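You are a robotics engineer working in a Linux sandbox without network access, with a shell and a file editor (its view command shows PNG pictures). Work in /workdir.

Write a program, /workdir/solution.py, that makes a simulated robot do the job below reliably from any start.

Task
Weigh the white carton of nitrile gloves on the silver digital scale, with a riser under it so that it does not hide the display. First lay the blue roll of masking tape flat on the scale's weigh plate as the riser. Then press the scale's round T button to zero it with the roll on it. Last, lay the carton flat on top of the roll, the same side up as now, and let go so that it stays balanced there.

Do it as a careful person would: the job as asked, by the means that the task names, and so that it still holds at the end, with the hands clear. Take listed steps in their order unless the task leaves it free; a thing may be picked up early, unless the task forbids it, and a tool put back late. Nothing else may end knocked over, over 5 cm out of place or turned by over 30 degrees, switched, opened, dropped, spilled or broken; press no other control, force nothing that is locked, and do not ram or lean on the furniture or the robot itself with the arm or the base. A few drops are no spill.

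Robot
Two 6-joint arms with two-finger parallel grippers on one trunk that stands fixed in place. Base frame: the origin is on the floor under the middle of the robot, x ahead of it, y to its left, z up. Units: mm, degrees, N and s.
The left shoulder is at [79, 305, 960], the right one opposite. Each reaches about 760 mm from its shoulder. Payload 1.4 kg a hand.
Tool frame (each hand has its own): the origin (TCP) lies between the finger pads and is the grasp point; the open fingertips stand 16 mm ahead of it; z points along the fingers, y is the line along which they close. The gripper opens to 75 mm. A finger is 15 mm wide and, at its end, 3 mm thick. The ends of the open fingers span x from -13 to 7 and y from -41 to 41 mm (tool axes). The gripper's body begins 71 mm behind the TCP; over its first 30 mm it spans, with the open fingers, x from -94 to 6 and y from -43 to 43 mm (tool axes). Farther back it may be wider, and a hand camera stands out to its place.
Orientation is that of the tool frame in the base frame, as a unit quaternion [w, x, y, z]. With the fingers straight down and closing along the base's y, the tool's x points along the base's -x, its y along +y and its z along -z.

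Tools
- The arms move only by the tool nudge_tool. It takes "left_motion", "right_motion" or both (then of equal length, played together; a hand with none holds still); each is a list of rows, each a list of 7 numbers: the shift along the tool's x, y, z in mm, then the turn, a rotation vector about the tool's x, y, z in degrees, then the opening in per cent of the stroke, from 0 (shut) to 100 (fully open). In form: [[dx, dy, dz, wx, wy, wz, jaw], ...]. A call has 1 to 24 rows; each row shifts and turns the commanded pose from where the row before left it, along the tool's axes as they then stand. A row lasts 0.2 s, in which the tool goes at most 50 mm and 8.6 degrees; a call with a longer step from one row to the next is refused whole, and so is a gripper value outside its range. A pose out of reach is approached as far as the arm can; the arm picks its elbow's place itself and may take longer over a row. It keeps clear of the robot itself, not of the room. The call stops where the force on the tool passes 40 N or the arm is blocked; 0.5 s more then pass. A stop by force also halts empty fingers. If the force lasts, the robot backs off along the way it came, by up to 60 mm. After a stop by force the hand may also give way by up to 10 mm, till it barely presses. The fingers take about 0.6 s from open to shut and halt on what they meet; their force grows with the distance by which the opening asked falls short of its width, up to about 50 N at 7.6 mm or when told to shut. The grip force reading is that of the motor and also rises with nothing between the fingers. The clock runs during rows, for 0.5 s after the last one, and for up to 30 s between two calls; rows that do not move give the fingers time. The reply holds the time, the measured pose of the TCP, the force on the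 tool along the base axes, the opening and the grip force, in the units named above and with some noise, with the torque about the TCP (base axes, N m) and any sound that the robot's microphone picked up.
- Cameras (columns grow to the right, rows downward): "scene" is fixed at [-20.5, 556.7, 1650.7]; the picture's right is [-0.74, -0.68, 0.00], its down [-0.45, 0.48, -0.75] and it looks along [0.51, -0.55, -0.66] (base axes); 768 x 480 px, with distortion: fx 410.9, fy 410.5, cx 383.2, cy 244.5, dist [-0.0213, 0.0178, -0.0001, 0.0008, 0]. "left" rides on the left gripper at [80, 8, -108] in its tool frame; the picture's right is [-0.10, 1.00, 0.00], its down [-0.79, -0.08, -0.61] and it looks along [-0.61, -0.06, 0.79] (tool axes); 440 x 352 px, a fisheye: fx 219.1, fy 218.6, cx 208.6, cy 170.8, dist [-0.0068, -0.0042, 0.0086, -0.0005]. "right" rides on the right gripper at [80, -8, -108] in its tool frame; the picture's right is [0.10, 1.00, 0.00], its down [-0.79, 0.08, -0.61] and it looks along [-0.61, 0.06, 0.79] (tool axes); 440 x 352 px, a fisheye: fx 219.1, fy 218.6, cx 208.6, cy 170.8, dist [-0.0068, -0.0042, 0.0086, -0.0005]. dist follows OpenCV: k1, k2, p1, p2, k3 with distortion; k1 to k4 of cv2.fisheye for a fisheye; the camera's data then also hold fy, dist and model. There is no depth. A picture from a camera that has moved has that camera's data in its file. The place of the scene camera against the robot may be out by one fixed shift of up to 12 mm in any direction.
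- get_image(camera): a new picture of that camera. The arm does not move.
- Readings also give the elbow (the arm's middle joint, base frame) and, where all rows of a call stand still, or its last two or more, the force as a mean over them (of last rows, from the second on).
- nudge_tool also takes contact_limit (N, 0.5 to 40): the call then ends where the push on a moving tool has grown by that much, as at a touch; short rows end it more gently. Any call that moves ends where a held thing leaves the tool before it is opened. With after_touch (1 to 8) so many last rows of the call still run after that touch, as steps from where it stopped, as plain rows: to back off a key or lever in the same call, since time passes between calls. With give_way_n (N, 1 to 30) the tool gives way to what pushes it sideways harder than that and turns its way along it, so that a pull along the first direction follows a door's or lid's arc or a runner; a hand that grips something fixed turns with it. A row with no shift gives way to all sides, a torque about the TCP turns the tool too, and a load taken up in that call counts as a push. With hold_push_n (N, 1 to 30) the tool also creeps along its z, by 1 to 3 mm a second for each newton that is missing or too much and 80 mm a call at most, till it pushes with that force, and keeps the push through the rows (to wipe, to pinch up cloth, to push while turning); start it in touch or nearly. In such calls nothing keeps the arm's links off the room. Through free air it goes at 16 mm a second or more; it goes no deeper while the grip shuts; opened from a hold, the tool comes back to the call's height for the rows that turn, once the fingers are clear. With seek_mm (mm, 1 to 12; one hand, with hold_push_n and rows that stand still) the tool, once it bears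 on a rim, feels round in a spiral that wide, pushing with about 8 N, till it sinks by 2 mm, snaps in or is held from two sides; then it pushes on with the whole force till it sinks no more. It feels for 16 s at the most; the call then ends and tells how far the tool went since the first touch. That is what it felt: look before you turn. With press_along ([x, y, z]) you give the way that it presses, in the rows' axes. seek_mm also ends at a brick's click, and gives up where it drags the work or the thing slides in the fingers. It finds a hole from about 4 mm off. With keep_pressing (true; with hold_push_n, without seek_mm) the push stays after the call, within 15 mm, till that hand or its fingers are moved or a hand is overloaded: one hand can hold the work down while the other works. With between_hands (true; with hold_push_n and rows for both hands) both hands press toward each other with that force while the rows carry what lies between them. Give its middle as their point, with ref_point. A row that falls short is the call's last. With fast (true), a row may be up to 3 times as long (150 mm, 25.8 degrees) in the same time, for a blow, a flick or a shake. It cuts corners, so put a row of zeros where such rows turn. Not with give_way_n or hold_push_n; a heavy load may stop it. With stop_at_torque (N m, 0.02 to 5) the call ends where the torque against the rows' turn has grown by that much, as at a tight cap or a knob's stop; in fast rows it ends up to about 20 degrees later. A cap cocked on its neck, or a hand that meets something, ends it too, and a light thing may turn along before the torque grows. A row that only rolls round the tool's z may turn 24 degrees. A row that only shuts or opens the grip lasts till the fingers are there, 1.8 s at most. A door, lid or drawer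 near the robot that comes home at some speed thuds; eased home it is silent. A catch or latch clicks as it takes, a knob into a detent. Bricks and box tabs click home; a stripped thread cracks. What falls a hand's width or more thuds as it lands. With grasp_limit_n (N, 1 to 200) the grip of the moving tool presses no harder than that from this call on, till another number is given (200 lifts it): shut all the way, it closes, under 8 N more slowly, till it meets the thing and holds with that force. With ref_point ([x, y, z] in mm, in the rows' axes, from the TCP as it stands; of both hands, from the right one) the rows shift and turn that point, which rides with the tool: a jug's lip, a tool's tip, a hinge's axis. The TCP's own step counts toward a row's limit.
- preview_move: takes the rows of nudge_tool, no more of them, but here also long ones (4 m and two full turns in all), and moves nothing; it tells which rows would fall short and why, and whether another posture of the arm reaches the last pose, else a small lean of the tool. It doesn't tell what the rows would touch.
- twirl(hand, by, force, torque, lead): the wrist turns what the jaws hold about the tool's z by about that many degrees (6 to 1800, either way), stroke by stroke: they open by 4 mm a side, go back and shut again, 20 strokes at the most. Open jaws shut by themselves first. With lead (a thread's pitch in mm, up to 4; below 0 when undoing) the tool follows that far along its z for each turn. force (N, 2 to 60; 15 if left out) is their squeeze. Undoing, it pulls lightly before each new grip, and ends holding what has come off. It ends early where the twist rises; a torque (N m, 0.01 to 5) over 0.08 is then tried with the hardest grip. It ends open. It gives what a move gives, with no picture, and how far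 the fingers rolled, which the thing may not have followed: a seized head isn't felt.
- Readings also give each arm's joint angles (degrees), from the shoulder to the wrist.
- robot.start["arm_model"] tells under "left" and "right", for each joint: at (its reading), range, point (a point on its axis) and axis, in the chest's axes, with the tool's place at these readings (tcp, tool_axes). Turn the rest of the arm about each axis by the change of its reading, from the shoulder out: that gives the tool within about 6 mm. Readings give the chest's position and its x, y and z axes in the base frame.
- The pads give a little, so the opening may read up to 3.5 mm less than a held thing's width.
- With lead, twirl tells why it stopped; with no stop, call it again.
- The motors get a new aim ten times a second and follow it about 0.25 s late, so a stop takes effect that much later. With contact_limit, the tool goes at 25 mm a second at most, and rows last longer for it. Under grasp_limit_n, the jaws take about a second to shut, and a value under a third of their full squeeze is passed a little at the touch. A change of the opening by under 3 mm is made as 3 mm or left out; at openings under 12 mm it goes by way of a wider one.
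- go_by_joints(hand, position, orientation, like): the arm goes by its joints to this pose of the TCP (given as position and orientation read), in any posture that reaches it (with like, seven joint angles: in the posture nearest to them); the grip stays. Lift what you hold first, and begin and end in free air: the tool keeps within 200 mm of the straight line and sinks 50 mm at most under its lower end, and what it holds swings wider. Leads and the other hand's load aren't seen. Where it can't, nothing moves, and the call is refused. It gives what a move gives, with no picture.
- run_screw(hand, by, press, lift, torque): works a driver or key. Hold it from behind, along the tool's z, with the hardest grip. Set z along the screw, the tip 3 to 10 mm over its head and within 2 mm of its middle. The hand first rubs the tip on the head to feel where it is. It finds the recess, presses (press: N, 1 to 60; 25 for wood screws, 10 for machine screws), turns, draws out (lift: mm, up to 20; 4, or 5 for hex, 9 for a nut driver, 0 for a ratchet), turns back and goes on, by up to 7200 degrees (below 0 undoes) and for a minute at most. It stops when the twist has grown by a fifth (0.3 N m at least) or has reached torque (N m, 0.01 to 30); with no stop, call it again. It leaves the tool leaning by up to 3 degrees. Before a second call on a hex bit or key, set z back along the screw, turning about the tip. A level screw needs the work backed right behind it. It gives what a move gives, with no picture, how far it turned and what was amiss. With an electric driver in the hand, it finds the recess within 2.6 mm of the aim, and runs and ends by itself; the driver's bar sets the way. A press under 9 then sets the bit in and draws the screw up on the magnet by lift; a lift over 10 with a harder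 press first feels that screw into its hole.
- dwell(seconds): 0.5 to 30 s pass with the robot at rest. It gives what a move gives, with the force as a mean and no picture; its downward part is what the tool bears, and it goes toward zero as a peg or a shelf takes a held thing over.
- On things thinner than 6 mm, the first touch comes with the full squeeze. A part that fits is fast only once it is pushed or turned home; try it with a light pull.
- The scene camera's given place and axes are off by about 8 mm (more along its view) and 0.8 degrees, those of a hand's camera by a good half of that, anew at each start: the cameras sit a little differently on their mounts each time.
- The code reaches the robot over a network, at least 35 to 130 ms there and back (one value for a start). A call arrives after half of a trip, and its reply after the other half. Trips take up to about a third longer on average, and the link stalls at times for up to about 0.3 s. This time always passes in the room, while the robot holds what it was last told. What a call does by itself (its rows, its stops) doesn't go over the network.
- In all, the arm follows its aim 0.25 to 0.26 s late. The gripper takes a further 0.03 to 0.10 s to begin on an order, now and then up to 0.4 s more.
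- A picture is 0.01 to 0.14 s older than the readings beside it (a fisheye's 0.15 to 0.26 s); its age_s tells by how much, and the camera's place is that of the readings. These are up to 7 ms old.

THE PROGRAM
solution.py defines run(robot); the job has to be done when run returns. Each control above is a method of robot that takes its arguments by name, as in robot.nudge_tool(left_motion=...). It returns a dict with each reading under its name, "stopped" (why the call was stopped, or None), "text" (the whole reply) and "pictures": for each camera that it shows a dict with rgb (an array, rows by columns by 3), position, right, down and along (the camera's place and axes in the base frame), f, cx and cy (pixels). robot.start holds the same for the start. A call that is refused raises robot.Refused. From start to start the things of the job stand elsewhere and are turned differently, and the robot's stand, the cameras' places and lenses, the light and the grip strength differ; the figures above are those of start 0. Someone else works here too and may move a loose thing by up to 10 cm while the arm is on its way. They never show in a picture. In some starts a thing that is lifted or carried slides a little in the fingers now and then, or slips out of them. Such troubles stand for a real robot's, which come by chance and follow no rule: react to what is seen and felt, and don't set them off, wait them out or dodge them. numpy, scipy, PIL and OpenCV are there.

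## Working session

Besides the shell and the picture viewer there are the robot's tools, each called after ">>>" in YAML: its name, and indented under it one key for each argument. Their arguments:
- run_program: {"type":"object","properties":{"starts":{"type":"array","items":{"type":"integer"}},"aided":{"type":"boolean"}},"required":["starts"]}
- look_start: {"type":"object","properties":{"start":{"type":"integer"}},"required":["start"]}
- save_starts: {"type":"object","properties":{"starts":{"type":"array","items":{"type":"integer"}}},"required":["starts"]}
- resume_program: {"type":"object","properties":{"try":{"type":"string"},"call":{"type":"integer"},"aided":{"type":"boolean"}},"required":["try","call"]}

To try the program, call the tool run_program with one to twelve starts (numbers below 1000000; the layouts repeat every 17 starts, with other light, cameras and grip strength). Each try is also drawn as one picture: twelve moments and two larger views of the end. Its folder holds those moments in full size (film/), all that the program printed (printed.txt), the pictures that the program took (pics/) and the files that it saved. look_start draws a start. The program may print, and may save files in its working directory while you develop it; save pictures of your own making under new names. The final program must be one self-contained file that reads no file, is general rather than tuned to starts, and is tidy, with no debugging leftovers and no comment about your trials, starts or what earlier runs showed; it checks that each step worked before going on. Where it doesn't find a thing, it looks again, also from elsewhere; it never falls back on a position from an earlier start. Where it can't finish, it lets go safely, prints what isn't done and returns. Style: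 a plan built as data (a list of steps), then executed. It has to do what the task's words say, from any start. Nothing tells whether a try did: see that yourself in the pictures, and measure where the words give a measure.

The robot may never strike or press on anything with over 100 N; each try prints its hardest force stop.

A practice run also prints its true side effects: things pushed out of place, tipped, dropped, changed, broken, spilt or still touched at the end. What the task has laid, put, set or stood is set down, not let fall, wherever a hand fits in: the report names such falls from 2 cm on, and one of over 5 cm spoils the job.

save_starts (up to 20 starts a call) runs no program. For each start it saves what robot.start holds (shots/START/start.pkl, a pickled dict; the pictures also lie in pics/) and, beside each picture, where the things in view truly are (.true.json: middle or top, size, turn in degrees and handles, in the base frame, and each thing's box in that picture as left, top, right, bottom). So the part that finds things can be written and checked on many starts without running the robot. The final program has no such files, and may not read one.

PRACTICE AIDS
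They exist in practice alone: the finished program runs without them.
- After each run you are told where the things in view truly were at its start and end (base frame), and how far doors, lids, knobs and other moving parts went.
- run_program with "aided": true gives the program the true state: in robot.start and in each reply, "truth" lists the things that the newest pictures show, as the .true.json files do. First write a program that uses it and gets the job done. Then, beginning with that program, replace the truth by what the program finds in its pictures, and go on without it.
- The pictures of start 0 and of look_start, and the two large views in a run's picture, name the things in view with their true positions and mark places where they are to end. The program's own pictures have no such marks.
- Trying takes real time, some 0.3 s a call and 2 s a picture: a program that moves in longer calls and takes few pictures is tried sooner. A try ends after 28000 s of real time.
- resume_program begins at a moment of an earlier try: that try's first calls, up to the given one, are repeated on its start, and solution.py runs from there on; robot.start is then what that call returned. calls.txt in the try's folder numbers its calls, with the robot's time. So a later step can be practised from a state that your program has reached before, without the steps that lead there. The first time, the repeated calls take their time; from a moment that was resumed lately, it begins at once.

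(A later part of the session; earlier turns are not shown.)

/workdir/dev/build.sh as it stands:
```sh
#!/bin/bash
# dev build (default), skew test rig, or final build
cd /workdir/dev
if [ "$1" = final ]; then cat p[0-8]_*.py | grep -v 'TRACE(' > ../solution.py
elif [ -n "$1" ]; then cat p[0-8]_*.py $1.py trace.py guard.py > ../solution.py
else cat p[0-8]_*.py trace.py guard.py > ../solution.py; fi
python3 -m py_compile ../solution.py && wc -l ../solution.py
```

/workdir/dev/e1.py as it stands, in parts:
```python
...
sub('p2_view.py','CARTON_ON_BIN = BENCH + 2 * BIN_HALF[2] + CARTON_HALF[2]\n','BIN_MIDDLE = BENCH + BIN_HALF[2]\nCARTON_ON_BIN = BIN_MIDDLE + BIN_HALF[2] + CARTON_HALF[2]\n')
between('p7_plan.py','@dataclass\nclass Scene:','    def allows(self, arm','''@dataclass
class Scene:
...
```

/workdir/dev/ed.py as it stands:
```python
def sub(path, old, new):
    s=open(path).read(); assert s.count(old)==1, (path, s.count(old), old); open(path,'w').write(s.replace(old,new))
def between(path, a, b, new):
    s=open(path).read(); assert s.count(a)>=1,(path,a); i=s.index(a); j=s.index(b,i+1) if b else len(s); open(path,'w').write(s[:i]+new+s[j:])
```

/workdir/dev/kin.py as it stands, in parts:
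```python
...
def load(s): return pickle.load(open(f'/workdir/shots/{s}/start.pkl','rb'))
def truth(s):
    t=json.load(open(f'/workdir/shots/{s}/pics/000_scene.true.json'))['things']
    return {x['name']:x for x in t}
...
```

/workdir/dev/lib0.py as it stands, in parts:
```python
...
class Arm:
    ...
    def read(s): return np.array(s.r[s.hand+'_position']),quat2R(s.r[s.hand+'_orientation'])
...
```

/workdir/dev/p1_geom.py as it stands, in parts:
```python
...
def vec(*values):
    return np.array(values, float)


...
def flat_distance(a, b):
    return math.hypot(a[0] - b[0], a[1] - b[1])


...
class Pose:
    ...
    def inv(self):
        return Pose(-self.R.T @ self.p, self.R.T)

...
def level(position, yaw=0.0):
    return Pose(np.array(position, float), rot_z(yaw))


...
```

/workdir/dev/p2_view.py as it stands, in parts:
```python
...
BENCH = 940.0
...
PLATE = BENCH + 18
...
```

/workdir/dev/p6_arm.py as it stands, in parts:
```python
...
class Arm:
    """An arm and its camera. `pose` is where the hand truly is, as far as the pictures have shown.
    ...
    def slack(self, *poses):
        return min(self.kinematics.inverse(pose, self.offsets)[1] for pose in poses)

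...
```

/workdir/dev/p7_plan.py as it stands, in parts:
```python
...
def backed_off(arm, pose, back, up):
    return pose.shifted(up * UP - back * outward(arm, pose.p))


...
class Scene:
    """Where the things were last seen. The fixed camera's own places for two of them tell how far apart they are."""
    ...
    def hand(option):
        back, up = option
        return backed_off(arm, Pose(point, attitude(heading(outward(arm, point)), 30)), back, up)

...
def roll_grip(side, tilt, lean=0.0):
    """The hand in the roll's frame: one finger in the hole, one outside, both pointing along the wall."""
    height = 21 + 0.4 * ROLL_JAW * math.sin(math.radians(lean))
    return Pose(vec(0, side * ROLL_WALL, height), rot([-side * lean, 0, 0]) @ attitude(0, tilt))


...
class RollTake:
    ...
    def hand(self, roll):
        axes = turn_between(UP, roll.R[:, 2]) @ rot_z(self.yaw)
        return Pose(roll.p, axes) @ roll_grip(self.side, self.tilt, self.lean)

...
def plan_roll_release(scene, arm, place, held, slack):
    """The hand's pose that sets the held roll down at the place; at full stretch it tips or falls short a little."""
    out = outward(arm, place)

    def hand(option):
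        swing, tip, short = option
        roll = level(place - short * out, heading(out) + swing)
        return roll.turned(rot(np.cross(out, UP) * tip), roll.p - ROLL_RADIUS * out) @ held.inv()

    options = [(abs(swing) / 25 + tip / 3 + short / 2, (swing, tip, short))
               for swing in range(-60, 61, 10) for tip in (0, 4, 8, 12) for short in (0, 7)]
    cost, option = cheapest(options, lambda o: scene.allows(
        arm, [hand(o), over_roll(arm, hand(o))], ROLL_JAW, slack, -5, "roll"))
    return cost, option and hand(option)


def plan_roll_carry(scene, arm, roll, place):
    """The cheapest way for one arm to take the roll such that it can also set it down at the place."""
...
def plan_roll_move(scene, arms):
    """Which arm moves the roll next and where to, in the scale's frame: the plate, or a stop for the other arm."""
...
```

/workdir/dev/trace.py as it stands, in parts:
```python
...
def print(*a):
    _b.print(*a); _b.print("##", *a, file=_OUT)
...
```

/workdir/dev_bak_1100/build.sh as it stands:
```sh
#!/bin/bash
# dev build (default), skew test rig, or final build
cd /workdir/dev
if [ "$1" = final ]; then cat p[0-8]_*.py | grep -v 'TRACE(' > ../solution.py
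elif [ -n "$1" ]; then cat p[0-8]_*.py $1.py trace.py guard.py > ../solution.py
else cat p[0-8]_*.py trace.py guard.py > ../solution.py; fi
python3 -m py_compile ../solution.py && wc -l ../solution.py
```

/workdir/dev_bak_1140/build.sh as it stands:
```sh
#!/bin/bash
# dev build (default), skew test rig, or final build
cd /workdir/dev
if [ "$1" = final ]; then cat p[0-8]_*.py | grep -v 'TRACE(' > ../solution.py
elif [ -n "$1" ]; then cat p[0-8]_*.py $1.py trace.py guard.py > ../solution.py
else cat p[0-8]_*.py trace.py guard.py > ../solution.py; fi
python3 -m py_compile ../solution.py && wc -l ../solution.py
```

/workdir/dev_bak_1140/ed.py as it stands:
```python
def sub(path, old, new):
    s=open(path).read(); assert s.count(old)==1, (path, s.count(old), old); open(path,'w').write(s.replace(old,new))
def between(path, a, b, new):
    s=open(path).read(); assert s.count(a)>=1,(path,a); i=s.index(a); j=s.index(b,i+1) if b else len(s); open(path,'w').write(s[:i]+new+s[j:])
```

```bash
cd /workdir/dev; cat > pr.py <<'E'
from vt import *
class R: pass
for s in range(17):
    r=R();r.start=load(s);arms=[Arm(r,h,dict(r.start)) for h in('left','right')]
    T=truth(s);c=vec(*T['box of nitrile gloves']['centre']);b=T['digital scale tare button']['centre']
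    ro=[v for k,v in T.items() if 'tape' in k][0]['centre']
    scale=level([b[0]+104,b[1]+55,PLATE])
    sc=Scene(level([ro[0],ro[1],BENCH]),scale,level(c),level([c[0],c[1],BENCH+62.5]));t=time.time()
    out=[]
    for k in range(2):
        arm,target=plan_roll_move(sc,arms)
        cost,take=plan_roll_carry(sc,arm,sc.roll,sc.scale(target))
        held=roll_grip(take.side,take.tilt).inv()
        c2,h=plan_roll_release(sc,arm,sc.scale(target),held,2)
        rl=h@held
        out.append(f"{arm.hand[0]} s{take.side} t{take.tilt} l{take.lean} c{cost:.1f} sl{arm.slack(take.hand(sc.roll)):.0f}/{arm.slack(h):.0f}/{arm.slack(backed_off(arm,h,8,20)):.0f} tip{math.degrees(math.acos(min(1,rl.R[2,2]))):.0f} short{flat_distance(rl.p,sc.scale(target)):.0f}")
        if not target.any(): break
        sc.roll=level(sc.scale(target))
    print(s,' -> '.join(out),f'[{time.time()-t:.1f}]')
E
timeout 250 python3 pr.py > /tmp/a.txt; python3 - <<'E'
from ed import *
sub('p7_plan.py','''    options = [(abs(swing) / 25 + tip / 3 + short / 2, (swing, tip, short))
               for swing in range(-60, 61, 10) for tip in (0, 4, 8, 12) for short in (0, 7)]
''','''    def price(option):
        swing, tip, short = option
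        return abs(swing) / 25 + tip / 3 + short / 2 + max(0, 10 - arm.slack(backed_off(arm, hand(option), 8, 20))) / 4

    options = [(price(option), option) for option in product(range(-60, 61, 10), (0, 4, 8, 12), (0, 7))]
''')
E
timeout 250 python3 pr.py > /tmp/b.txt; paste -d'\n' /tmp/a.txt /tmp/b.txt
```

```text
0 l s1 t40 l0 c0.5 sl41/22/19 tip0 short0 [0.0]
0 l s1 t40 l0 c0.5 sl41/22/19 tip0 short0 [0.2]
1 l s1 t35 l0 c0.0 sl54/17/14 tip0 short0 [0.0]
1 l s1 t35 l0 c0.0 sl54/17/14 tip0 short0 [0.1]
2 l s1 t45 l0 c1.8 sl63/3/1 tip0 short0 [0.4]
2 l s1 t45 l0 c2.3 sl63/12/11 tip4 short0 [0.9]
3 l s1 t35 l0 c0.0 sl53/19/16 tip0 short0 [0.0]
3 l s1 t35 l0 c0.0 sl53/19/16 tip0 short0 [0.1]
4 l s1 t35 l0 c0.4 sl28/9/6 tip0 short0 [0.0]
4 l s1 t40 l0 c0.5 sl49/23/20 tip0 short0 [0.2]
5 l s1 t35 l0 c0.0 sl53/22/19 tip0 short0 [0.1]
5 l s1 t35 l0 c0.0 sl53/22/19 tip0 short0 [0.3]
6 l s1 t40 l0 c0.5 sl41/19/16 tip0 short0 [0.0]
6 l s1 t40 l0 c0.5 sl41/19/16 tip0 short0 [0.2]
7 l s1 t35 l0 c0.0 sl39/14/11 tip0 short0 [0.3]
7 l s1 t35 l0 c0.0 sl39/14/11 tip0 short0 [0.2]
8 l s1 t35 l0 c0.0 sl46/31/27 tip0 short0 [0.3]
8 l s1 t35 l0 c0.0 sl46/31/27 tip0 short0 [0.2]
9 l s1 t45 l0 c2.3 sl54/8/6 tip4 short0 [0.3]
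9 l s1 t45 l0 c2.7 sl54/15/13 tip4 short0 [0.5]
10 l s1 t40 l0 c0.5 sl58/21/18 tip0 short0 [0.3]
10 l s1 t40 l0 c0.5 sl58/21/18 tip0 short0 [0.4]
11 l s1 t45 l0 c1.0 sl65/10/8 tip0 short0 [0.2]
11 l s1 t45 l0 c1.4 sl65/17/15 tip0 short0 [0.4]
12 l s1 t35 l0 c0.0 sl45/40/36 tip0 short0 [0.0]
12 l s1 t35 l0 c0.0 sl45/40/36 tip0 short0 [0.1]
13 l s1 t40 l0 c0.5 sl53/10/8 tip0 short0 [0.0]
13 l s1 t40 l0 c0.9 sl53/17/14 tip0 short0 [0.3]
14 l s1 t45 l24 c14.6 sl10/11/9 tip0 short0 -> r s-1 t45 l0 c2.3 sl5/3/1 tip0 short0 [1.0]
14 l s-1 t45 l24 c14.7 sl10/11/9 tip0 short0 -> r s-1 t45 l0 c2.7 sl5/17/15 tip4 short0 [1.3]
15 l s1 t40 l0 c0.5 sl61/17/14 tip0 short0 [0.3]
15 l s1 t40 l0 c0.5 sl61/17/14 tip0 short0 [0.3]
16 l s1 t45 l0 c5.4 sl65/7/6 tip12 short1 [0.8]
16 l s1 t45 l0 c6.1 sl65/10/9 tip12 short1 [1.1]
```

```bash
cd /workdir/dev; ./build.sh final; awk 'length>120{print FILENAME": "FNR": "length}' ../solution.py; python3 -m pyflakes ../solution.py 2>&1 | head; python3 - <<'E'
import ast,re,collections
src=open('/workdir/solution.py').read();t=ast.parse(src)
names=collections.Counter(re.findall(r'[A-Za-z_]\w*',src))
for n in ast.walk(t):
    if isinstance(n,(ast.FunctionDef,ast.ClassDef)) and names[n.name]<2: print('unused def',n.name)
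    if isinstance(n,ast.Name) and isinstance(n.ctx,ast.Store) and names[n.id]<2: print('unused name',n.id)
    if isinstance(n,ast.Attribute) and isinstance(n.ctx,ast.Store) and names[n.attr]<2: print('unused attr',n.attr)
    if isinstance(n,ast.FunctionDef):
        st={x.id for x in ast.walk(n) if isinstance(x,ast.Name) and isinstance(x.ctx,ast.Store)}|{a.arg for a in n.args.args}
        ld={x.id for x in ast.walk(n) if isinstance(x,ast.Name) and isinstance(x.ctx,ast.Load)}
        u=st-ld-{'_','self'}
        if u: print('unused local',n.name,u)
    if isinstance(n,(ast.Import,ast.ImportFrom)):
        for a in n.names:
            if names[(a.asname or a.name)]<2: print('unused import',a.name)
E
grep -n '#' ../solution.py | grep -v '[.+#]\{3\}' | cut -c1-160; timeout 250 python3 mock.py 1 | tail -5
```

```text
1776 ../solution.py
python3.13: No module named pyflakes
unused local scale_edges {'pose'}
unused def __matmul__
unused def __call__
18:# ---------------------------------------------------------------- geometry
121:        # In the arm's plane a point is the complex number reach + i * height.
153:# ---------------------------------------------------------------- the things and the gripper
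158:# The roll's frame lies in the middle of its lower face.
161:# The scale's frame lies in the middle of its weigh plate, with x away from the display.
167:# The carton's frame lies in its middle, with x away from the printed side that faces the robot.
175:# A finger in the tool frame, y counted outward from its pad.
198:# ---------------------------------------------------------------- pictures
365:# ---------------------------------------------------------------- finding the roll
412:# ---------------------------------------------------------------- finding and reading the scale
499:# ---------------------------------------------------------------- finding the carton by its print
501:# The lettering on the carton, drawn in dots from no ink to full ink.
626:# ---------------------------------------------------------------- an arm
651:    STIFFNESS = vec(80, 80, 80, 10, 10, 10)  # N m per radian
688:    # Seeing
739:    # Moving
857:# ---------------------------------------------------------------- choosing grips and ways
862:# Balls (x, y, z, radius) that stand for the gripper's body, camera and wrist, with some air around them.
868:# The middle and the half size of the box around each thing, in its own frame.
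1169:# ---------------------------------------------------------------- the job
1175:ZERO_WIDTH = (20, 38)  # "0 g" is this wide on the display; three digits are wider
1217:    # Getting about
1253:    # Seeing
1367:    # Holding
1448:    # Getting ready
1474:    # The roll
1548:    # The button
1592:    # The carton
This has not worked yet: lay the roll on the weigh plate.
While trying to lay the roll on the weigh plate: cannot find the roll.
This has not worked yet: lay the roll on the weigh plate.
Not done: lay the roll on the weigh plate; zero the scale with its T button; lay the carton on the roll; take the hands clear.
MOCK done 1 484 calls 40.6s
```

```bash
cd /workdir/dev; ./build.sh; timeout 250 python3 mock.py 1 | tail -2
```

```text
1859 ../solution.py
Not done: lay the roll on the weigh plate; zero the scale with its T button; lay the carton on the roll; take the hands clear.
MOCK done 1 484 calls 45.0s
```

>>> run_program:
  starts: [167,184,169,186,162,179,155,172,164,166,168,159]

```text
start 167: the program ran to its end; ended at 194 s after 134 calls; force stops 0; side effects: none; picture: runs/031_start167/film.png
truly, at the start (base frame, mm): masking tape middle [711.0, 111.0, 952.0], turned -38.0 degrees; digital scale pan top [676.0, -160.0, 958.0], turned -90.0 degrees; digital scale tare button middle [572.0, -215.0, 959.0], slid to -0.0 (shut 0.0, open 2.0); box of nitrile gloves middle [640.0, -420.0, 1098.0], turned -90.0 degrees; bolt middle [566.0, -391.0, 960.0], turned -96.0 degrees; bolt middle [578.0, -387.0, 953.0], turned -94.0 degrees; bolt middle [588.0, -388.0, 960.0], turned -97.0 degrees; bolt middle [566.0, -453.0, 958.0], turned 82.0 degrees; bolt middle [610.0, -387.0, 953.0], turned -70.0 degrees; bolt middle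 [579.0, -453.0, 953.0], turned 95.0 degrees; bolt middle [587.0, -449.0, 961.0], turned 78.0 degrees; bolt middle [625.0, -386.0, 956.0], turned -89.0 degrees; bolt middle [612.0, -452.0, 953.0], turned 66.0 degrees; bolt middle [639.0, -387.0, 953.0], turned -105.0 degrees; bolt middle [622.0, -455.0, 958.0], turned 86.0 degrees; bolt middle [649.0, -389.0, 959.0], turned -112.0 degrees
truly, at the end (base frame, mm): masking tape middle [676.0, -161.0, 970.0], turned -94.0 degrees; digital scale pan top [676.0, -160.0, 958.0], turned -90.0 degrees; digital scale tare button middle [572.0, -215.0, 959.0], slid to -0.0 (shut 0.0, open 2.0); box of nitrile gloves middle [675.0, -163.0, 1016.0], turned -89.0 degrees; bolt middle [565.0, -391.0, 959.0], turned -96.0 degrees; bolt middle [566.0, -453.0, 958.0], turned 82.0 degrees; bolt middle [578.0, -387.0, 953.0], turned -94.0 degrees; bolt middle [588.0, -388.0, 960.0], turned -97.0 degrees; bolt middle [579.0, -453.0, 953.0], turned 95.0 degrees; bolt middle [587.0, -449.0, 961.0], turned 78.0 degrees; bolt middle [610.0, -387.0, 953.0], turned -70.0 degrees; bolt middle [612.0, -452.0, 953.0], turned 66.0 degrees; bolt middle [625.0, -387.0, 956.0], turned -89.0 degrees; bolt middle [622.0, -455.0, 958.0], turned 86.0 degrees; bolt middle [639.0, -387.0, 953.0], turned -105.0 degrees; parts bin middle [640.0, -420.0, 1002.0], turned -90.0 degrees
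truly, parts that move: digital scale tare button slides from 0 (shut) to 2 (open) mm: -0 at the start, -0 to 1.9 on the way, -0 at the end
Done: the carton lies on the roll on the zeroed scale.

start 184: the program ran to its end; ended at 199 s after 133 calls; force stops 0; side effects: none; picture: runs/031_start184/film.png
truly, at the start (base frame, mm): masking tape middle [711.0, 111.0, 952.0], turned -38.0 degrees; digital scale pan top [676.0, -160.0, 958.0], turned -90.0 degrees; digital scale tare button middle [572.0, -215.0, 959.0], slid to -0.0 (shut 0.0, open 2.0); box of nitrile gloves middle [640.0, -420.0, 1098.0], turned -90.0 degrees; bolt middle [547.0, -388.0, 953.0], turned -109.0 degrees; bolt middle [566.0, -391.0, 960.0], turned -96.0 degrees; bolt middle [578.0, -387.0, 953.0], turned -94.0 degrees; bolt middle [588.0, -388.0, 960.0], turned -97.0 degrees; bolt middle [566.0, -453.0, 958.0], turned 82.0 degrees; bolt middle [610.0, -387.0, 953.0], turned -70.0 degrees; bolt middle [625.0, -386.0, 956.0], turned -89.0 degrees; bolt middle [639.0, -387.0, 953.0], turned -105.0 degrees; bolt middle [622.0, -455.0, 958.0], turned 86.0 degrees; bolt middle [649.0, -389.0, 959.0], turned -112.0 degrees; parts bin middle [640.0, -420.0, 1002.0], turned -90.0 degrees; digital scale middle [658.0, -160.0, 949.0], turned -90.0 degrees
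truly, at the end (base frame, mm): masking tape middle [679.0, -160.0, 970.0], turned -87.0 degrees; digital scale pan top [676.0, -160.0, 958.0], turned -90.0 degrees; digital scale tare button middle [572.0, -215.0, 959.0], slid to -0.0 (shut 0.0, open 2.0); box of nitrile gloves middle [677.0, -166.0, 1016.0], turned -89.0 degrees; bolt middle [547.0, -388.0, 953.0], turned -109.0 degrees; bolt middle [565.0, -391.0, 959.0], turned -96.0 degrees; bolt middle [566.0, -453.0, 958.0], turned 82.0 degrees; bolt middle [578.0, -387.0, 953.0], turned -95.0 degrees; bolt middle [588.0, -388.0, 960.0], turned -97.0 degrees; bolt middle [610.0, -387.0, 953.0], turned -70.0 degrees; bolt middle [625.0, -386.0, 956.0], turned -89.0 degrees; bolt middle [622.0, -455.0, 958.0], turned 86.0 degrees; bolt middle [639.0, -387.0, 953.0], turned -104.0 degrees; parts bin middle [640.0, -420.0, 1002.0], turned -90.0 degrees; bolt middle [649.0, -389.0, 959.0], turned -111.0 degrees; bolt middle [672.0, -387.0, 953.0], turned -86.0 degrees
truly, parts that move: digital scale tare button slides from 0 (shut) to 2 (open) mm: -0 at the start, -0 to 0.9 on the way, -0 at the end
Done: the carton lies on the roll on the zeroed scale.

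start 169: the program ran to its end; ended at 167 s after 115 calls; force stops 0; side effects: none; picture: runs/031_start169/film.png
truly, at the start (base frame, mm): masking tape middle [573.0, 248.0, 952.0], turned -7.0 degrees; digital scale pan top [688.0, 42.0, 958.0], turned -90.0 degrees; digital scale tare button middle [584.0, -13.0, 959.0], slid to -0.0 (shut 0.0, open 2.0); box of nitrile gloves middle [690.0, -270.0, 1098.0], turned -90.0 degrees; bolt middle [616.0, -303.0, 958.0], turned 82.0 degrees; bolt middle [629.0, -303.0, 953.0], turned 95.0 degrees; bolt middle [637.0, -299.0, 961.0], turned 78.0 degrees; bolt middle [662.0, -302.0, 953.0], turned 66.0 degrees; bolt middle [672.0, -305.0, 958.0], turned 86.0 degrees; bolt middle [692.0, -303.0, 953.0], turned 86.0 degrees; parts bin middle [690.0, -270.0, 1002.0], turned -90.0 degrees; digital scale middle [670.0, 42.0, 949.0], turned -90.0 degrees
truly, at the end (base frame, mm): masking tape middle [688.0, 40.0, 970.0], turned -20.0 degrees; digital scale pan top [688.0, 42.0, 958.0], turned -90.0 degrees; digital scale tare button middle [584.0, -13.0, 959.0], slid to -0.0 (shut 0.0, open 2.0); box of nitrile gloves middle [695.0, 38.0, 1016.0], turned -98.0 degrees; bolt middle [616.0, -303.0, 958.0], turned 82.0 degrees; bolt middle [629.0, -303.0, 953.0], turned 95.0 degrees; bolt middle [637.0, -299.0, 961.0], turned 78.0 degrees; bolt middle [662.0, -302.0, 953.0], turned 66.0 degrees; bolt middle [672.0, -305.0, 958.0], turned 86.0 degrees; bolt middle [692.0, -303.0, 953.0], turned 86.0 degrees; parts bin middle [690.0, -270.0, 1002.0], turned -90.0 degrees; bolt middle [706.0, -302.0, 953.0], turned 97.0 degrees; bolt middle [721.0, -302.0, 953.0], turned 107.0 degrees
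truly, parts that move: digital scale tare button slides from 0 (shut) to 2 (open) mm: -0 at the start, -0 to 1.7 on the way, -0 at the end
Done: the carton lies on the roll on the zeroed scale.

start 186: the program ran to its end; ended at 167 s after 113 calls; force stops 0; side effects: none; picture: runs/031_start186/film.png
truly, at the start (base frame, mm): masking tape middle [573.0, 248.0, 952.0], turned -7.0 degrees; digital scale pan top [688.0, 42.0, 958.0], turned -90.0 degrees; digital scale tare button middle [584.0, -13.0, 959.0], slid to -0.0 (shut 0.0, open 2.0); box of nitrile gloves middle [690.0, -270.0, 1098.0], turned -90.0 degrees; bolt middle [616.0, -303.0, 958.0], turned 82.0 degrees; bolt middle [616.0, -241.0, 960.0], turned -96.0 degrees; bolt middle [628.0, -237.0, 953.0], turned -94.0 degrees; bolt middle [638.0, -238.0, 960.0], turned -97.0 degrees; bolt middle [660.0, -237.0, 953.0], turned -70.0 degrees; bolt middle [675.0, -236.0, 956.0], turned -89.0 degrees; bolt middle [689.0, -237.0, 953.0], turned -105.0 degrees; parts bin middle [690.0, -270.0, 1002.0], turned -90.0 degrees; bolt middle [699.0, -239.0, 959.0], turned -112.0 degrees; bolt middle [722.0, -237.0, 953.0], turned -86.0 degrees
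truly, at the end (base frame, mm): masking tape middle [686.0, 43.0, 970.0], turned -1.0 degrees; digital scale pan top [688.0, 42.0, 958.0], turned -90.0 degrees; digital scale tare button middle [585.0, -13.0, 959.0], slid to -0.0 (shut 0.0, open 2.0); box of nitrile gloves middle [691.0, 35.0, 1016.0], turned -112.0 degrees; bolt middle [616.0, -303.0, 958.0], turned 82.0 degrees; bolt middle [615.0, -241.0, 959.0], turned -96.0 degrees; bolt middle [628.0, -237.0, 953.0], turned -94.0 degrees; bolt middle [638.0, -238.0, 960.0], turned -97.0 degrees; bolt middle [660.0, -237.0, 953.0], turned -70.0 degrees; bolt middle [675.0, -236.0, 956.0], turned -89.0 degrees; parts bin middle [690.0, -270.0, 1002.0], turned -90.0 degrees; bolt middle [689.0, -237.0, 953.0], turned -105.0 degrees; bolt middle [699.0, -239.0, 959.0], turned -112.0 degrees
truly, parts that move: digital scale tare button slides from 0 (shut) to 2 (open) mm: -0 at the start, -0 to 1.8 on the way, -0 at the end
Done: the carton lies on the roll on the zeroed scale.

start 162: the program ran to its end; ended at 175 s after 118 calls; force stops 0; side effects: none; picture: runs/031_start162/film.png
truly, at the start (base frame, mm): masking tape middle [622.0, 190.0, 952.0], turned 8.0 degrees; digital scale pan top [581.0, -60.0, 958.0], turned -90.0 degrees; digital scale tare button middle [477.0, -115.0, 959.0], slid to -0.0 (shut 0.0, open 2.0); box of nitrile gloves middle [640.0, -320.0, 1098.0], turned -90.0 degrees; bolt middle [566.0, -291.0, 960.0], turned -96.0 degrees; bolt middle [566.0, -353.0, 958.0], turned 82.0 degrees; bolt middle [578.0, -287.0, 953.0], turned -94.0 degrees; bolt middle [579.0, -353.0, 953.0], turned 95.0 degrees; bolt middle [588.0, -288.0, 960.0], turned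 -97.0 degrees; bolt middle [587.0, -349.0, 961.0], turned 78.0 degrees; bolt middle [610.0, -287.0, 953.0], turned -70.0 degrees; bolt middle [612.0, -352.0, 953.0], turned 66.0 degrees; bolt middle [625.0, -286.0, 956.0], turned -89.0 degrees; bolt middle [622.0, -355.0, 958.0], turned 86.0 degrees; bolt middle [639.0, -287.0, 953.0], turned -105.0 degrees; bolt middle [642.0, -353.0, 953.0], turned 86.0 degrees
truly, at the end (base frame, mm): masking tape middle [578.0, -58.0, 970.0], turned -14.0 degrees; digital scale pan top [581.0, -60.0, 958.0], turned -90.0 degrees; digital scale tare button middle [477.0, -115.0, 959.0], slid to -0.0 (shut 0.0, open 2.0); box of nitrile gloves middle [577.0, -61.0, 1016.0], turned -89.0 degrees; bolt middle [566.0, -353.0, 958.0], turned 82.0 degrees; bolt middle [579.0, -353.0, 953.0], turned 95.0 degrees; bolt middle [565.0, -291.0, 959.0], turned -96.0 degrees; bolt middle [587.0, -349.0, 961.0], turned 78.0 degrees; bolt middle [578.0, -287.0, 953.0], turned -95.0 degrees; bolt middle [588.0, -289.0, 960.0], turned -97.0 degrees; bolt middle [612.0, -352.0, 953.0], turned 66.0 degrees; bolt middle [622.0, -355.0, 958.0], turned 86.0 degrees; bolt middle [610.0, -287.0, 953.0], turned -70.0 degrees; bolt middle [642.0, -353.0, 953.0], turned 86.0 degrees; bolt middle [625.0, -287.0, 956.0], turned -89.0 degrees; parts bin middle [640.0, -320.0, 1002.0], turned -90.0 degrees
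truly, parts that move: digital scale tare button slides from 0 (shut) to 2 (open) mm: -0 at the start, -0 to 2 on the way, -0 at the end
Done: the carton lies on the roll on the zeroed scale.

start 179: the program ran to its end; ended at 161 s after 107 calls; force stops 0; side effects: none; picture: runs/031_start179/film.png
truly, at the start (base frame, mm): masking tape middle [622.0, 190.0, 952.0], turned 8.0 degrees; digital scale pan top [581.0, -60.0, 958.0], turned -90.0 degrees; digital scale tare button middle [477.0, -115.0, 959.0], slid to -0.0 (shut 0.0, open 2.0); box of nitrile gloves middle [640.0, -320.0, 1098.0], turned -90.0 degrees; bolt middle [547.0, -288.0, 953.0], turned -109.0 degrees; bolt middle [552.0, -353.0, 953.0], turned 75.0 degrees; bolt middle [566.0, -291.0, 960.0], turned -96.0 degrees; bolt middle [566.0, -353.0, 958.0], turned 82.0 degrees; bolt middle [578.0, -287.0, 953.0], turned -94.0 degrees; bolt middle [579.0, -353.0, 953.0], turned 95.0 degrees; bolt middle [588.0, -288.0, 960.0], turned -97.0 degrees; bolt middle [587.0, -349.0, 961.0], turned 78.0 degrees; bolt middle [610.0, -287.0, 953.0], turned -70.0 degrees; bolt middle [612.0, -352.0, 953.0], turned 66.0 degrees; bolt middle [625.0, -286.0, 956.0], turned -89.0 degrees; bolt middle [622.0, -355.0, 958.0], turned 86.0 degrees
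truly, at the end (base frame, mm): masking tape middle [579.0, -62.0, 970.0], turned -8.0 degrees; digital scale pan top [581.0, -60.0, 958.0], turned -90.0 degrees; digital scale tare button middle [477.0, -115.0, 959.0], slid to -0.0 (shut 0.0, open 2.0); box of nitrile gloves middle [579.0, -67.0, 1016.0], turned -90.0 degrees; bolt middle [552.0, -353.0, 953.0], turned 75.0 degrees; bolt middle [566.0, -353.0, 958.0], turned 82.0 degrees; bolt middle [547.0, -288.0, 953.0], turned -109.0 degrees; bolt middle [579.0, -353.0, 953.0], turned 95.0 degrees; bolt middle [565.0, -291.0, 959.0], turned -96.0 degrees; bolt middle [587.0, -349.0, 961.0], turned 78.0 degrees; bolt middle [578.0, -287.0, 953.0], turned -95.0 degrees; bolt middle [588.0, -288.0, 960.0], turned -97.0 degrees; bolt middle [612.0, -352.0, 953.0], turned 66.0 degrees; bolt middle [622.0, -355.0, 958.0], turned 86.0 degrees; bolt middle [610.0, -287.0, 953.0], turned -70.0 degrees; bolt middle [642.0, -353.0, 953.0], turned 86.0 degrees
truly, parts that move: digital scale tare button slides from 0 (shut) to 2 (open) mm: -0 at the start, -0 to 2 on the way, -0 at the end
Done: the carton lies on the roll on the zeroed scale.

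start 155: the program ran to its end; ended at 172 s after 113 calls; force stops 0; side effects: none; picture: runs/031_start155/film.png
truly, at the start (base frame, mm): masking tape middle [572.0, 141.0, 952.0], turned -157.0 degrees; digital scale pan top [588.0, -40.0, 958.0], turned -90.0 degrees; digital scale tare button middle [484.0, -95.0, 959.0], slid to -0.0 (shut 0.0, open 2.0); box of nitrile gloves middle [590.0, -270.0, 1098.0], turned -90.0 degrees; bolt middle [502.0, -303.0, 953.0], turned 75.0 degrees; bolt middle [516.0, -303.0, 958.0], turned 82.0 degrees; bolt middle [529.0, -303.0, 953.0], turned 95.0 degrees; bolt middle [497.0, -238.0, 953.0], turned -109.0 degrees; bolt middle [537.0, -299.0, 961.0], turned 78.0 degrees; bolt middle [516.0, -241.0, 960.0], turned -96.0 degrees; bolt middle [562.0, -302.0, 953.0], turned 66.0 degrees; bolt middle [528.0, -237.0, 953.0], turned -94.0 degrees; bolt middle [538.0, -238.0, 960.0], turned -97.0 degrees; bolt middle [572.0, -305.0, 958.0], turned 86.0 degrees; bolt middle [560.0, -237.0, 953.0], turned -70.0 degrees; bolt middle [592.0, -303.0, 953.0], turned 86.0 degrees
truly, at the end (base frame, mm): masking tape middle [589.0, -44.0, 970.0], turned -173.0 degrees; digital scale pan top [588.0, -40.0, 958.0], turned -90.0 degrees; digital scale tare button middle [484.0, -95.0, 959.0], slid to -0.0 (shut 0.0, open 2.0); box of nitrile gloves middle [589.0, -39.0, 1016.0], turned -92.0 degrees; bolt middle [502.0, -303.0, 953.0], turned 75.0 degrees; bolt middle [516.0, -303.0, 958.0], turned 82.0 degrees; bolt middle [529.0, -303.0, 953.0], turned 95.0 degrees; bolt middle [537.0, -299.0, 961.0], turned 78.0 degrees; bolt middle [497.0, -238.0, 953.0], turned -109.0 degrees; bolt middle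 [515.0, -241.0, 959.0], turned -96.0 degrees; bolt middle [562.0, -302.0, 953.0], turned 66.0 degrees; bolt middle [528.0, -237.0, 953.0], turned -94.0 degrees; bolt middle [572.0, -305.0, 958.0], turned 86.0 degrees; bolt middle [538.0, -238.0, 960.0], turned -97.0 degrees; bolt middle [592.0, -303.0, 953.0], turned 86.0 degrees; bolt middle [560.0, -237.0, 953.0], turned -70.0 degrees
truly, parts that move: digital scale tare button slides from 0 (shut) to 2 (open) mm: -0 at the start, -0 to 2 on the way, -0 at the end
Done: the carton lies on the roll on the zeroed scale.

start 172: the program ran to its end; ended at 186 s after 126 calls; force stops 0; side effects: none; picture: runs/031_start172/film.png
truly, at the start (base frame, mm): masking tape middle [572.0, 141.0, 952.0], turned -157.0 degrees; digital scale pan top [588.0, -40.0, 958.0], turned -90.0 degrees; digital scale tare button middle [484.0, -95.0, 959.0], slid to -0.0 (shut 0.0, open 2.0); box of nitrile gloves middle [590.0, -270.0, 1098.0], turned -90.0 degrees; bolt middle [516.0, -303.0, 958.0], turned 82.0 degrees; bolt middle [529.0, -303.0, 953.0], turned 95.0 degrees; bolt middle [537.0, -299.0, 961.0], turned 78.0 degrees; bolt middle [516.0, -241.0, 960.0], turned -96.0 degrees; bolt middle [562.0, -302.0, 953.0], turned 66.0 degrees; bolt middle [528.0, -237.0, 953.0], turned -94.0 degrees; bolt middle [538.0, -238.0, 960.0], turned -97.0 degrees; bolt middle [572.0, -305.0, 958.0], turned 86.0 degrees; bolt middle [560.0, -237.0, 953.0], turned -70.0 degrees; bolt middle [592.0, -303.0, 953.0], turned 86.0 degrees; bolt middle [575.0, -236.0, 956.0], turned -89.0 degrees; bolt middle [606.0, -302.0, 953.0], turned 97.0 degrees
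truly, at the end (base frame, mm): masking tape middle [587.0, -39.0, 970.0], turned 172.0 degrees; digital scale pan top [588.0, -40.0, 958.0], turned -90.0 degrees; digital scale tare button middle [484.0, -95.0, 959.0], slid to -0.0 (shut 0.0, open 2.0); box of nitrile gloves middle [588.0, -43.0, 1016.0], turned -87.0 degrees; bolt middle [515.0, -241.0, 959.0], turned -96.0 degrees; bolt middle [528.0, -237.0, 953.0], turned -95.0 degrees; bolt middle [572.0, -305.0, 958.0], turned 86.0 degrees; bolt middle [538.0, -238.0, 960.0], turned -97.0 degrees; bolt middle [592.0, -303.0, 953.0], turned 86.0 degrees; bolt middle [560.0, -237.0, 953.0], turned -70.0 degrees; parts bin middle [590.0, -270.0, 1002.0], turned -90.0 degrees; bolt middle [606.0, -302.0, 953.0], turned 97.0 degrees; bolt middle [575.0, -236.0, 956.0], turned -89.0 degrees; bolt middle [589.0, -237.0, 953.0], turned -105.0 degrees; bolt middle [621.0, -302.0, 953.0], turned 107.0 degrees; bolt middle [599.0, -239.0, 959.0], turned -111.0 degrees
truly, parts that move: digital scale tare button slides from 0 (shut) to 2 (open) mm: -0 at the start, -0 to 2 on the way, -0 at the end
Done: the carton lies on the roll on the zeroed scale.

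start 164: the program ran to its end; ended at 161 s after 109 calls; force stops 0; side effects: none; picture: runs/031_start164/film.png
truly, at the start (base frame, mm): masking tape middle [577.0, 254.0, 952.0], turned -157.0 degrees; digital scale pan top [588.0, -10.0, 958.0], turned -90.0 degrees; digital scale tare button middle [484.0, -65.0, 959.0], slid to -0.0 (shut 0.0, open 2.0); box of nitrile gloves middle [690.0, -270.0, 1098.0], turned -90.0 degrees; bolt middle [616.0, -303.0, 958.0], turned 82.0 degrees; bolt middle [616.0, -241.0, 960.0], turned -96.0 degrees; bolt middle [629.0, -303.0, 953.0], turned 95.0 degrees; bolt middle [628.0, -237.0, 953.0], turned -94.0 degrees; bolt middle [637.0, -299.0, 961.0], turned 78.0 degrees; bolt middle [638.0, -238.0, 960.0], turned -97.0 degrees; bolt middle [662.0, -302.0, 953.0], turned 66.0 degrees; bolt middle [660.0, -237.0, 953.0], turned -70.0 degrees; bolt middle [672.0, -305.0, 958.0], turned 86.0 degrees; bolt middle [675.0, -236.0, 956.0], turned -89.0 degrees; bolt middle [692.0, -303.0, 953.0], turned 86.0 degrees; bolt middle [689.0, -237.0, 953.0], turned -105.0 degrees
truly, at the end (base frame, mm): masking tape middle [585.0, -8.0, 970.0], turned 180.0 degrees; digital scale pan top [588.0, -10.0, 958.0], turned -90.0 degrees; digital scale tare button middle [484.0, -65.0, 959.0], slid to -0.0 (shut 0.0, open 2.0); box of nitrile gloves middle [585.0, -9.0, 1016.0], turned -87.0 degrees; bolt middle [616.0, -303.0, 958.0], turned 82.0 degrees; bolt middle [629.0, -303.0, 953.0], turned 95.0 degrees; bolt middle [637.0, -299.0, 961.0], turned 78.0 degrees; bolt middle [615.0, -241.0, 959.0], turned -96.0 degrees; bolt middle [628.0, -237.0, 953.0], turned -94.0 degrees; bolt middle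 [662.0, -302.0, 953.0], turned 66.0 degrees; bolt middle [638.0, -238.0, 960.0], turned -97.0 degrees; bolt middle [672.0, -305.0, 958.0], turned 86.0 degrees; bolt middle [660.0, -237.0, 953.0], turned -70.0 degrees; bolt middle [692.0, -303.0, 953.0], turned 86.0 degrees; bolt middle [675.0, -236.0, 956.0], turned -89.0 degrees; parts bin middle [690.0, -270.0, 1002.0], turned -90.0 degrees
truly, parts that move: digital scale tare button slides from 0 (shut) to 2 (open) mm: -0 at the start, -0 to 1.8 on the way, -0 at the end
Done: the carton lies on the roll on the zeroed scale.

start 166: the program ran to its end; ended at 148 s after 104 calls; force stops 0; side effects: none; picture: runs/031_start166/film.png
truly, at the start (base frame, mm): masking tape middle [595.0, 299.0, 952.0], turned -57.0 degrees; digital scale pan top [610.0, 90.0, 958.0], turned -90.0 degrees; digital scale tare button middle [506.0, 35.0, 959.0], slid to -0.0 (shut 0.0, open 2.0); box of nitrile gloves middle [690.0, -170.0, 1098.0], turned -90.0 degrees; bolt middle [616.0, -203.0, 958.0], turned 82.0 degrees; bolt middle [629.0, -203.0, 953.0], turned 95.0 degrees; bolt middle [637.0, -199.0, 961.0], turned 78.0 degrees; digital scale middle [592.0, 90.0, 949.0], turned -90.0 degrees; bolt middle [662.0, -202.0, 953.0], turned 66.0 degrees; bolt middle [672.0, -205.0, 958.0], turned 86.0 degrees; bolt middle [692.0, -203.0, 953.0], turned 86.0 degrees; bolt middle [706.0, -202.0, 953.0], turned 97.0 degrees; raw timing cover middle [328.0, -684.0, 735.0], turned -93.0 degrees; parts bin middle [690.0, -170.0, 1002.0], turned -90.0 degrees
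truly, at the end (base frame, mm): masking tape middle [611.0, 88.0, 970.0], turned -67.0 degrees; digital scale pan top [610.0, 90.0, 958.0], turned -90.0 degrees; digital scale tare button middle [506.0, 35.0, 959.0], slid to -0.0 (shut 0.0, open 2.0); box of nitrile gloves middle [611.0, 87.0, 1016.0], turned -89.0 degrees; bolt middle [616.0, -203.0, 958.0], turned 82.0 degrees; bolt middle [629.0, -203.0, 953.0], turned 95.0 degrees; bolt middle [637.0, -199.0, 961.0], turned 78.0 degrees; bolt middle [662.0, -202.0, 953.0], turned 66.0 degrees; raw timing cover middle [328.0, -684.0, 735.0], turned -93.0 degrees; bolt middle [672.0, -205.0, 958.0], turned 86.0 degrees; chip brush middle [80.0, -630.0, 759.0], turned -87.0 degrees; digital scale middle [592.0, 90.0, 949.0], turned -90.0 degrees; bolt middle [692.0, -203.0, 953.0], turned 86.0 degrees
truly, parts that move: digital scale tare button slides from 0 (shut) to 2 (open) mm: -0 at the start, -0 to 1.4 on the way, -0 at the end
Done: the carton lies on the roll on the zeroed scale.

start 168: the program ran to its end; ended at 163 s after 114 calls; force stops 0; side effects: none; picture: runs/031_start168/film.png
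truly, at the start (base frame, mm): masking tape middle [506.0, 216.0, 952.0], turned -128.0 degrees; digital scale pan top [551.0, -10.0, 958.0], turned -90.0 degrees; digital scale tare button middle [447.0, -65.0, 959.0], slid to -0.0 (shut 0.0, open 2.0); box of nitrile gloves middle [640.0, -270.0, 1098.0], turned -90.0 degrees; bolt middle [566.0, -303.0, 958.0], turned 82.0 degrees; bolt middle [579.0, -303.0, 953.0], turned 95.0 degrees; bolt middle [587.0, -299.0, 961.0], turned 78.0 degrees; bolt middle [612.0, -302.0, 953.0], turned 66.0 degrees; bolt middle [622.0, -305.0, 958.0], turned 86.0 degrees; bolt middle [642.0, -303.0, 953.0], turned 86.0 degrees; parts bin middle [640.0, -270.0, 1002.0], turned -90.0 degrees; bolt middle [656.0, -302.0, 953.0], turned 97.0 degrees; digital scale middle [533.0, -10.0, 949.0], turned -90.0 degrees
truly, at the end (base frame, mm): masking tape middle [550.0, -10.0, 970.0], turned -147.0 degrees; digital scale pan top [551.0, -10.0, 958.0], turned -90.0 degrees; digital scale tare button middle [447.0, -65.0, 959.0], slid to -0.0 (shut 0.0, open 2.0); box of nitrile gloves middle [545.0, -9.0, 1016.0], turned -90.0 degrees; bolt middle [566.0, -303.0, 958.0], turned 82.0 degrees; bolt middle [579.0, -303.0, 953.0], turned 95.0 degrees; bolt middle [587.0, -299.0, 961.0], turned 78.0 degrees; bolt middle [612.0, -302.0, 953.0], turned 66.0 degrees; bolt middle [622.0, -305.0, 958.0], turned 86.0 degrees; bolt middle [642.0, -303.0, 953.0], turned 86.0 degrees; parts bin middle [640.0, -270.0, 1002.0], turned -90.0 degrees; bolt middle [656.0, -302.0, 953.0], turned 97.0 degrees; bolt middle [671.0, -302.0, 953.0], turned 107.0 degrees; bolt middle [704.0, -303.0, 953.0], turned 79.0 degrees; bolt middle [728.0, -303.0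, 953.0], turned 94.0 degrees
truly, parts that move: digital scale tare button slides from 0 (shut) to 2 (open) mm: -0 at the start, -0 to 2 on the way, -0 at the end
Done: the carton lies on the roll on the zeroed scale.

start 159: the program ran to its end; ended at 160 s after 112 calls; force stops 0; side effects: none; picture: runs/031_start159/film.png
truly, at the start (base frame, mm): masking tape middle [618.0, 379.0, 952.0], turned -141.0 degrees; digital scale pan top [599.0, 90.0, 958.0], turned -90.0 degrees; digital scale tare button middle [495.0, 35.0, 959.0], slid to -0.0 (shut 0.0, open 2.0); box of nitrile gloves middle [690.0, -170.0, 1098.0], turned -90.0 degrees; bolt middle [616.0, -203.0, 958.0], turned 82.0 degrees; digital scale middle [581.0, 90.0, 949.0], turned -90.0 degrees; bolt middle [637.0, -199.0, 961.0], turned 78.0 degrees; bolt middle [616.0, -141.0, 960.0], turned -96.0 degrees; bolt middle [628.0, -137.0, 953.0], turned -94.0 degrees; bolt middle [662.0, -202.0, 953.0], turned 66.0 degrees; bolt middle [638.0, -138.0, 960.0], turned -97.0 degrees; bolt middle [672.0, -205.0, 958.0], turned 86.0 degrees; bolt middle [660.0, -137.0, 953.0], turned -70.0 degrees; bolt middle [692.0, -203.0, 953.0], turned 86.0 degrees; bolt middle [675.0, -136.0, 956.0], turned -89.0 degrees; raw timing cover middle [328.0, -684.0, 735.0], turned -93.0 degrees
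truly, at the end (base frame, mm): masking tape middle [604.0, 101.0, 970.0], turned -174.0 degrees; digital scale pan top [599.0, 90.0, 958.0], turned -90.0 degrees; digital scale tare button middle [495.0, 35.0, 959.0], slid to -0.0 (shut 0.0, open 2.0); box of nitrile gloves middle [601.0, 103.0, 1016.0], turned -83.0 degrees; bolt middle [616.0, -203.0, 958.0], turned 82.0 degrees; bolt middle [637.0, -199.0, 961.0], turned 78.0 degrees; bolt middle [662.0, -202.0, 953.0], turned 66.0 degrees; raw timing cover middle [328.0, -684.0, 735.0], turned -93.0 degrees; bolt middle [615.0, -141.0, 959.0], turned -96.0 degrees; bolt middle [672.0, -205.0, 958.0], turned 86.0 degrees; bolt middle [628.0, -137.0, 953.0], turned -94.0 degrees; digital scale middle [581.0, 90.0, 949.0], turned -90.0 degrees; bolt middle [638.0, -138.0, 960.0], turned -97.0 degrees; bolt middle [691.0, -203.0, 953.0], turned 86.0 degrees
truly, parts that move: digital scale tare button slides from 0 (shut) to 2 (open) mm: -0 at the start, -0 to 1.4 on the way, -0 at the end
Done: the carton lies on the roll on the zeroed scale.
```

```bash
cd /workdir/dev; python3 ev.py 031; for s in 184 159; do echo == $s; sed -n '/STEP zero/,/STEP lay the carton/p' ../runs/031_start$s/trace.txt | grep -v 'surprise\|score\|learn' | cut -c1-150; done
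```

```text
031_start155 scale jump [-42.  -6.] | roll jump [-33.  -5.] | scale jump [26. 18.] | roll jump [37. 25.] | w[30, 30]click | left [14. 84. 0] -20 False | scale jump [-34. -23.] | roll jump [-39. -25.] | carton jump [-38.  -5.] | carton jump [38.  5.] | carton jump [-37.  -3.]
031_start159 no scale@roll | no scale@scale | w[29, 30]click | left [14. 84. 0] -20 False | carton jump [34. 12.] | left [-6. 84. 0] -20 False | carton jump [-34. -12.]
031_start162 no roll@roll | no scale@roll | w[31, 31]click | right [14. 84. 0] -15 False
031_start164 no roll@roll | no scale@scale | w[28, 29]click | right [-16. 84.  0] -5 False
031_start166 roll jump [26. 91.] | w[30, 29]click | left [14. 84. 0] -20 False
031_start167 roll slid [5.2, 0.4, -7.9] [1.9, -1.0, -0.0] q0.87 | roll slid [3.2, -0.1, -1.2] [-0.6, -5.9, -0.0] q1.0 | w[29, 30]click | right [14. 84. 0] -15 False
031_start168 roll jump [56.  9.] | w[28, 28]click | left [ 4. 84. 0] -20 False | left [-26. 84.  0] -20 False
031_start169 no roll@roll | held w 18.9@roll | w[29, 29]click | right [-26. -84.  0] 10 False
031_start172 scale jump [-30. -22.] | roll jump [ 65. -16.] | roll slid [2.2, -1.4, -0.5] [-3.0, -3.5, -0.0] q0.85 | roll jump [26. 26.] | w[30, 30]click | right [14. 84. 0] -10 False
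031_start179 roll slid [4.7, -0.9, -3.9] [0.0, 1.3, 0.0] q0.88 | w[30, 30]click | right [14. 84. 0] -15 False
031_start184 roll slid [15.7, 0.6, -18.4] [7.2, -3.0, 0.0] q0.93 | roll jump [-71.   1.] | w[30, 30]click | right [14. 84. 0] -15 False
031_start186 roll jump [-32. -12.] | scale jump [-50.   6.] | roll jump [ 68. -41.] | no roll@roll | w[29, 30]click | right [-26. -88.  0] 25 False | scale jump [33. 16.] | carton jump [-52.   3.] | carton jump [52. -3.] | carton jump [-51.   2.]
== 184
STEP zero the scale with its T button real 160
 grip 0 0.0 38.9
 t106 r [518 -229 1046] err [0.7 -0.8 -3.3] [-0.1 0.4 -0.1] sl25 w0.0   
  look #17
   found scale [671.9 -168 956.3] [0 -0.4 0] q0.71
 t108 r [566 -223 1005] err [-1.7 0.3 4.5] [0 -0.5 0] sl23 w0.0   
 t109 r [566 -223 1005] err [0.1 0.4 1.1] [-0 0 0] sl23 w0.0   
  look #18
   found scale [668.7 -169.2 959.7] [-0.2 0.3 -0.1] q0.53
 t111 r [563 -224 994] err [-1.3 -0.1 -3.1] [-0.2 0.8 0.2] sl31 w0.0   
 t112 r [563 -224 994] err [-0.7 -0.3 -2] [-0.3 0.1 -0.2] sl31 w0.0   
 t113 r [563 -224 994] err [-0 1 -0.1] [0.1 -0.1 0.2] sl31 w0.0   
  look #19
   found scale [670 -168.5 959.1] [-0.3 -0.4 -0.2] q0.51
 t115 r [563 -223 988] err [0.4 -0.6 0.5] [-0 -0.4 -0.1] sl33 w0.0   
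 t117 r [563 -223 974] err [0.4 -0.5 6.2] [0.3 -0.7 -0.1] sl37 w0.0   click
  look #20
 t120 r [563 -223 1004] err [1.1 0.1 1.7] [0.1 -0.3 -0.3] sl26 w0.0   
 t122 r [514 -231 1049] err [2.9 -0.1 0.7] [-0.1 -0.4 0] sl25 w0.0   
  look #21
   found scale [670 -164.9 956.7] [-0 -0.1 0.5] q0.77
 t124 r [495 -204 1092] err [-0.8 0.3 -1.6] [0.1 0.3 -0.3] sl13 w0.0   
  look #22
   found scale [670.3 -164.9 956.4] [-0 -0.3 0.2] q0.70
   found roll [676 -164.9 958] [0.8 -1.1 -0] q1.00
   offset [5.02 -0.49 1.3]
   width [np.float64(30.0), np.float64(30.0)] click
STEP lay the carton on the roll real 193
== 159
STEP zero the scale with its T button real 101
 grip 0 0.0 43.2
 t65 l [482 73 1048] err [0.3 0.4 10.8] [-0.6 -1.1 0.1] sl27 w0.0   
  look #11
   found scale [616.1 105.8 961] [0.3 -0.3 6.7] q0.70
 t68 l [515 40 1007] err [-0.4 -0.2 -2.6] [-0.4 0.1 -0.2] sl31 w0.0   
 t69 l [515 40 1007] err [1.2 0.3 -1.3] [0.2 -0 0.3] sl31 w0.0   
  look #12
   found scale [610.9 100.7 960.1] [-0.4 0.9 5.7] q0.66
 t70 l [513 37 994] err [-0.3 -0.8 -9.6] [0.6 1.2 -0.1] sl34 w0.0   
 t71 l [513 37 994] err [-0.6 -0.4 -0.2] [0.1 -0.2 -0] sl34 w0.0   
  look #13
   found scale NONE
   found roll [620.1 114.1 959.4] [-0.1 -1.2 -0] q0.90
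 t73 l [513 37 989] err [-0.1 1.1 -0.7] [-0.1 0.2 0.2] sl35 w0.0   
 t75 l [513 37 975] err [-1 -1.2 3.7] [-0.3 -0.5 -0.4] sl39 w0.0   click
  look #14
 t78 l [513 37 1005] err [0.7 -0.1 3.2] [-0.3 -0.4 0.1] sl31 w0.0   
 t80 l [470 62 1050] err [0.7 1.3 1] [-0.1 -0 -0] sl27 w0.0   
  look #15
   found scale [615.6 108 956.6] [0.3 -0.2 6.7] q0.69
 t82 l [474 157 1092] err [0.5 -2.6 -1.1] [0.2 0 -0.2] sl9 w0.0   
  look #16
   found scale [624.8 113.1 954.5] [0.1 0.5 6.5] q0.79
   found roll [633 123.7 956.7] [-0.1 -1 -0] q0.97
   offset [7.82 10.37 -0.35]
   width [np.float64(29.25), np.float64(30.0)] click
STEP lay the carton on the roll real 135
```

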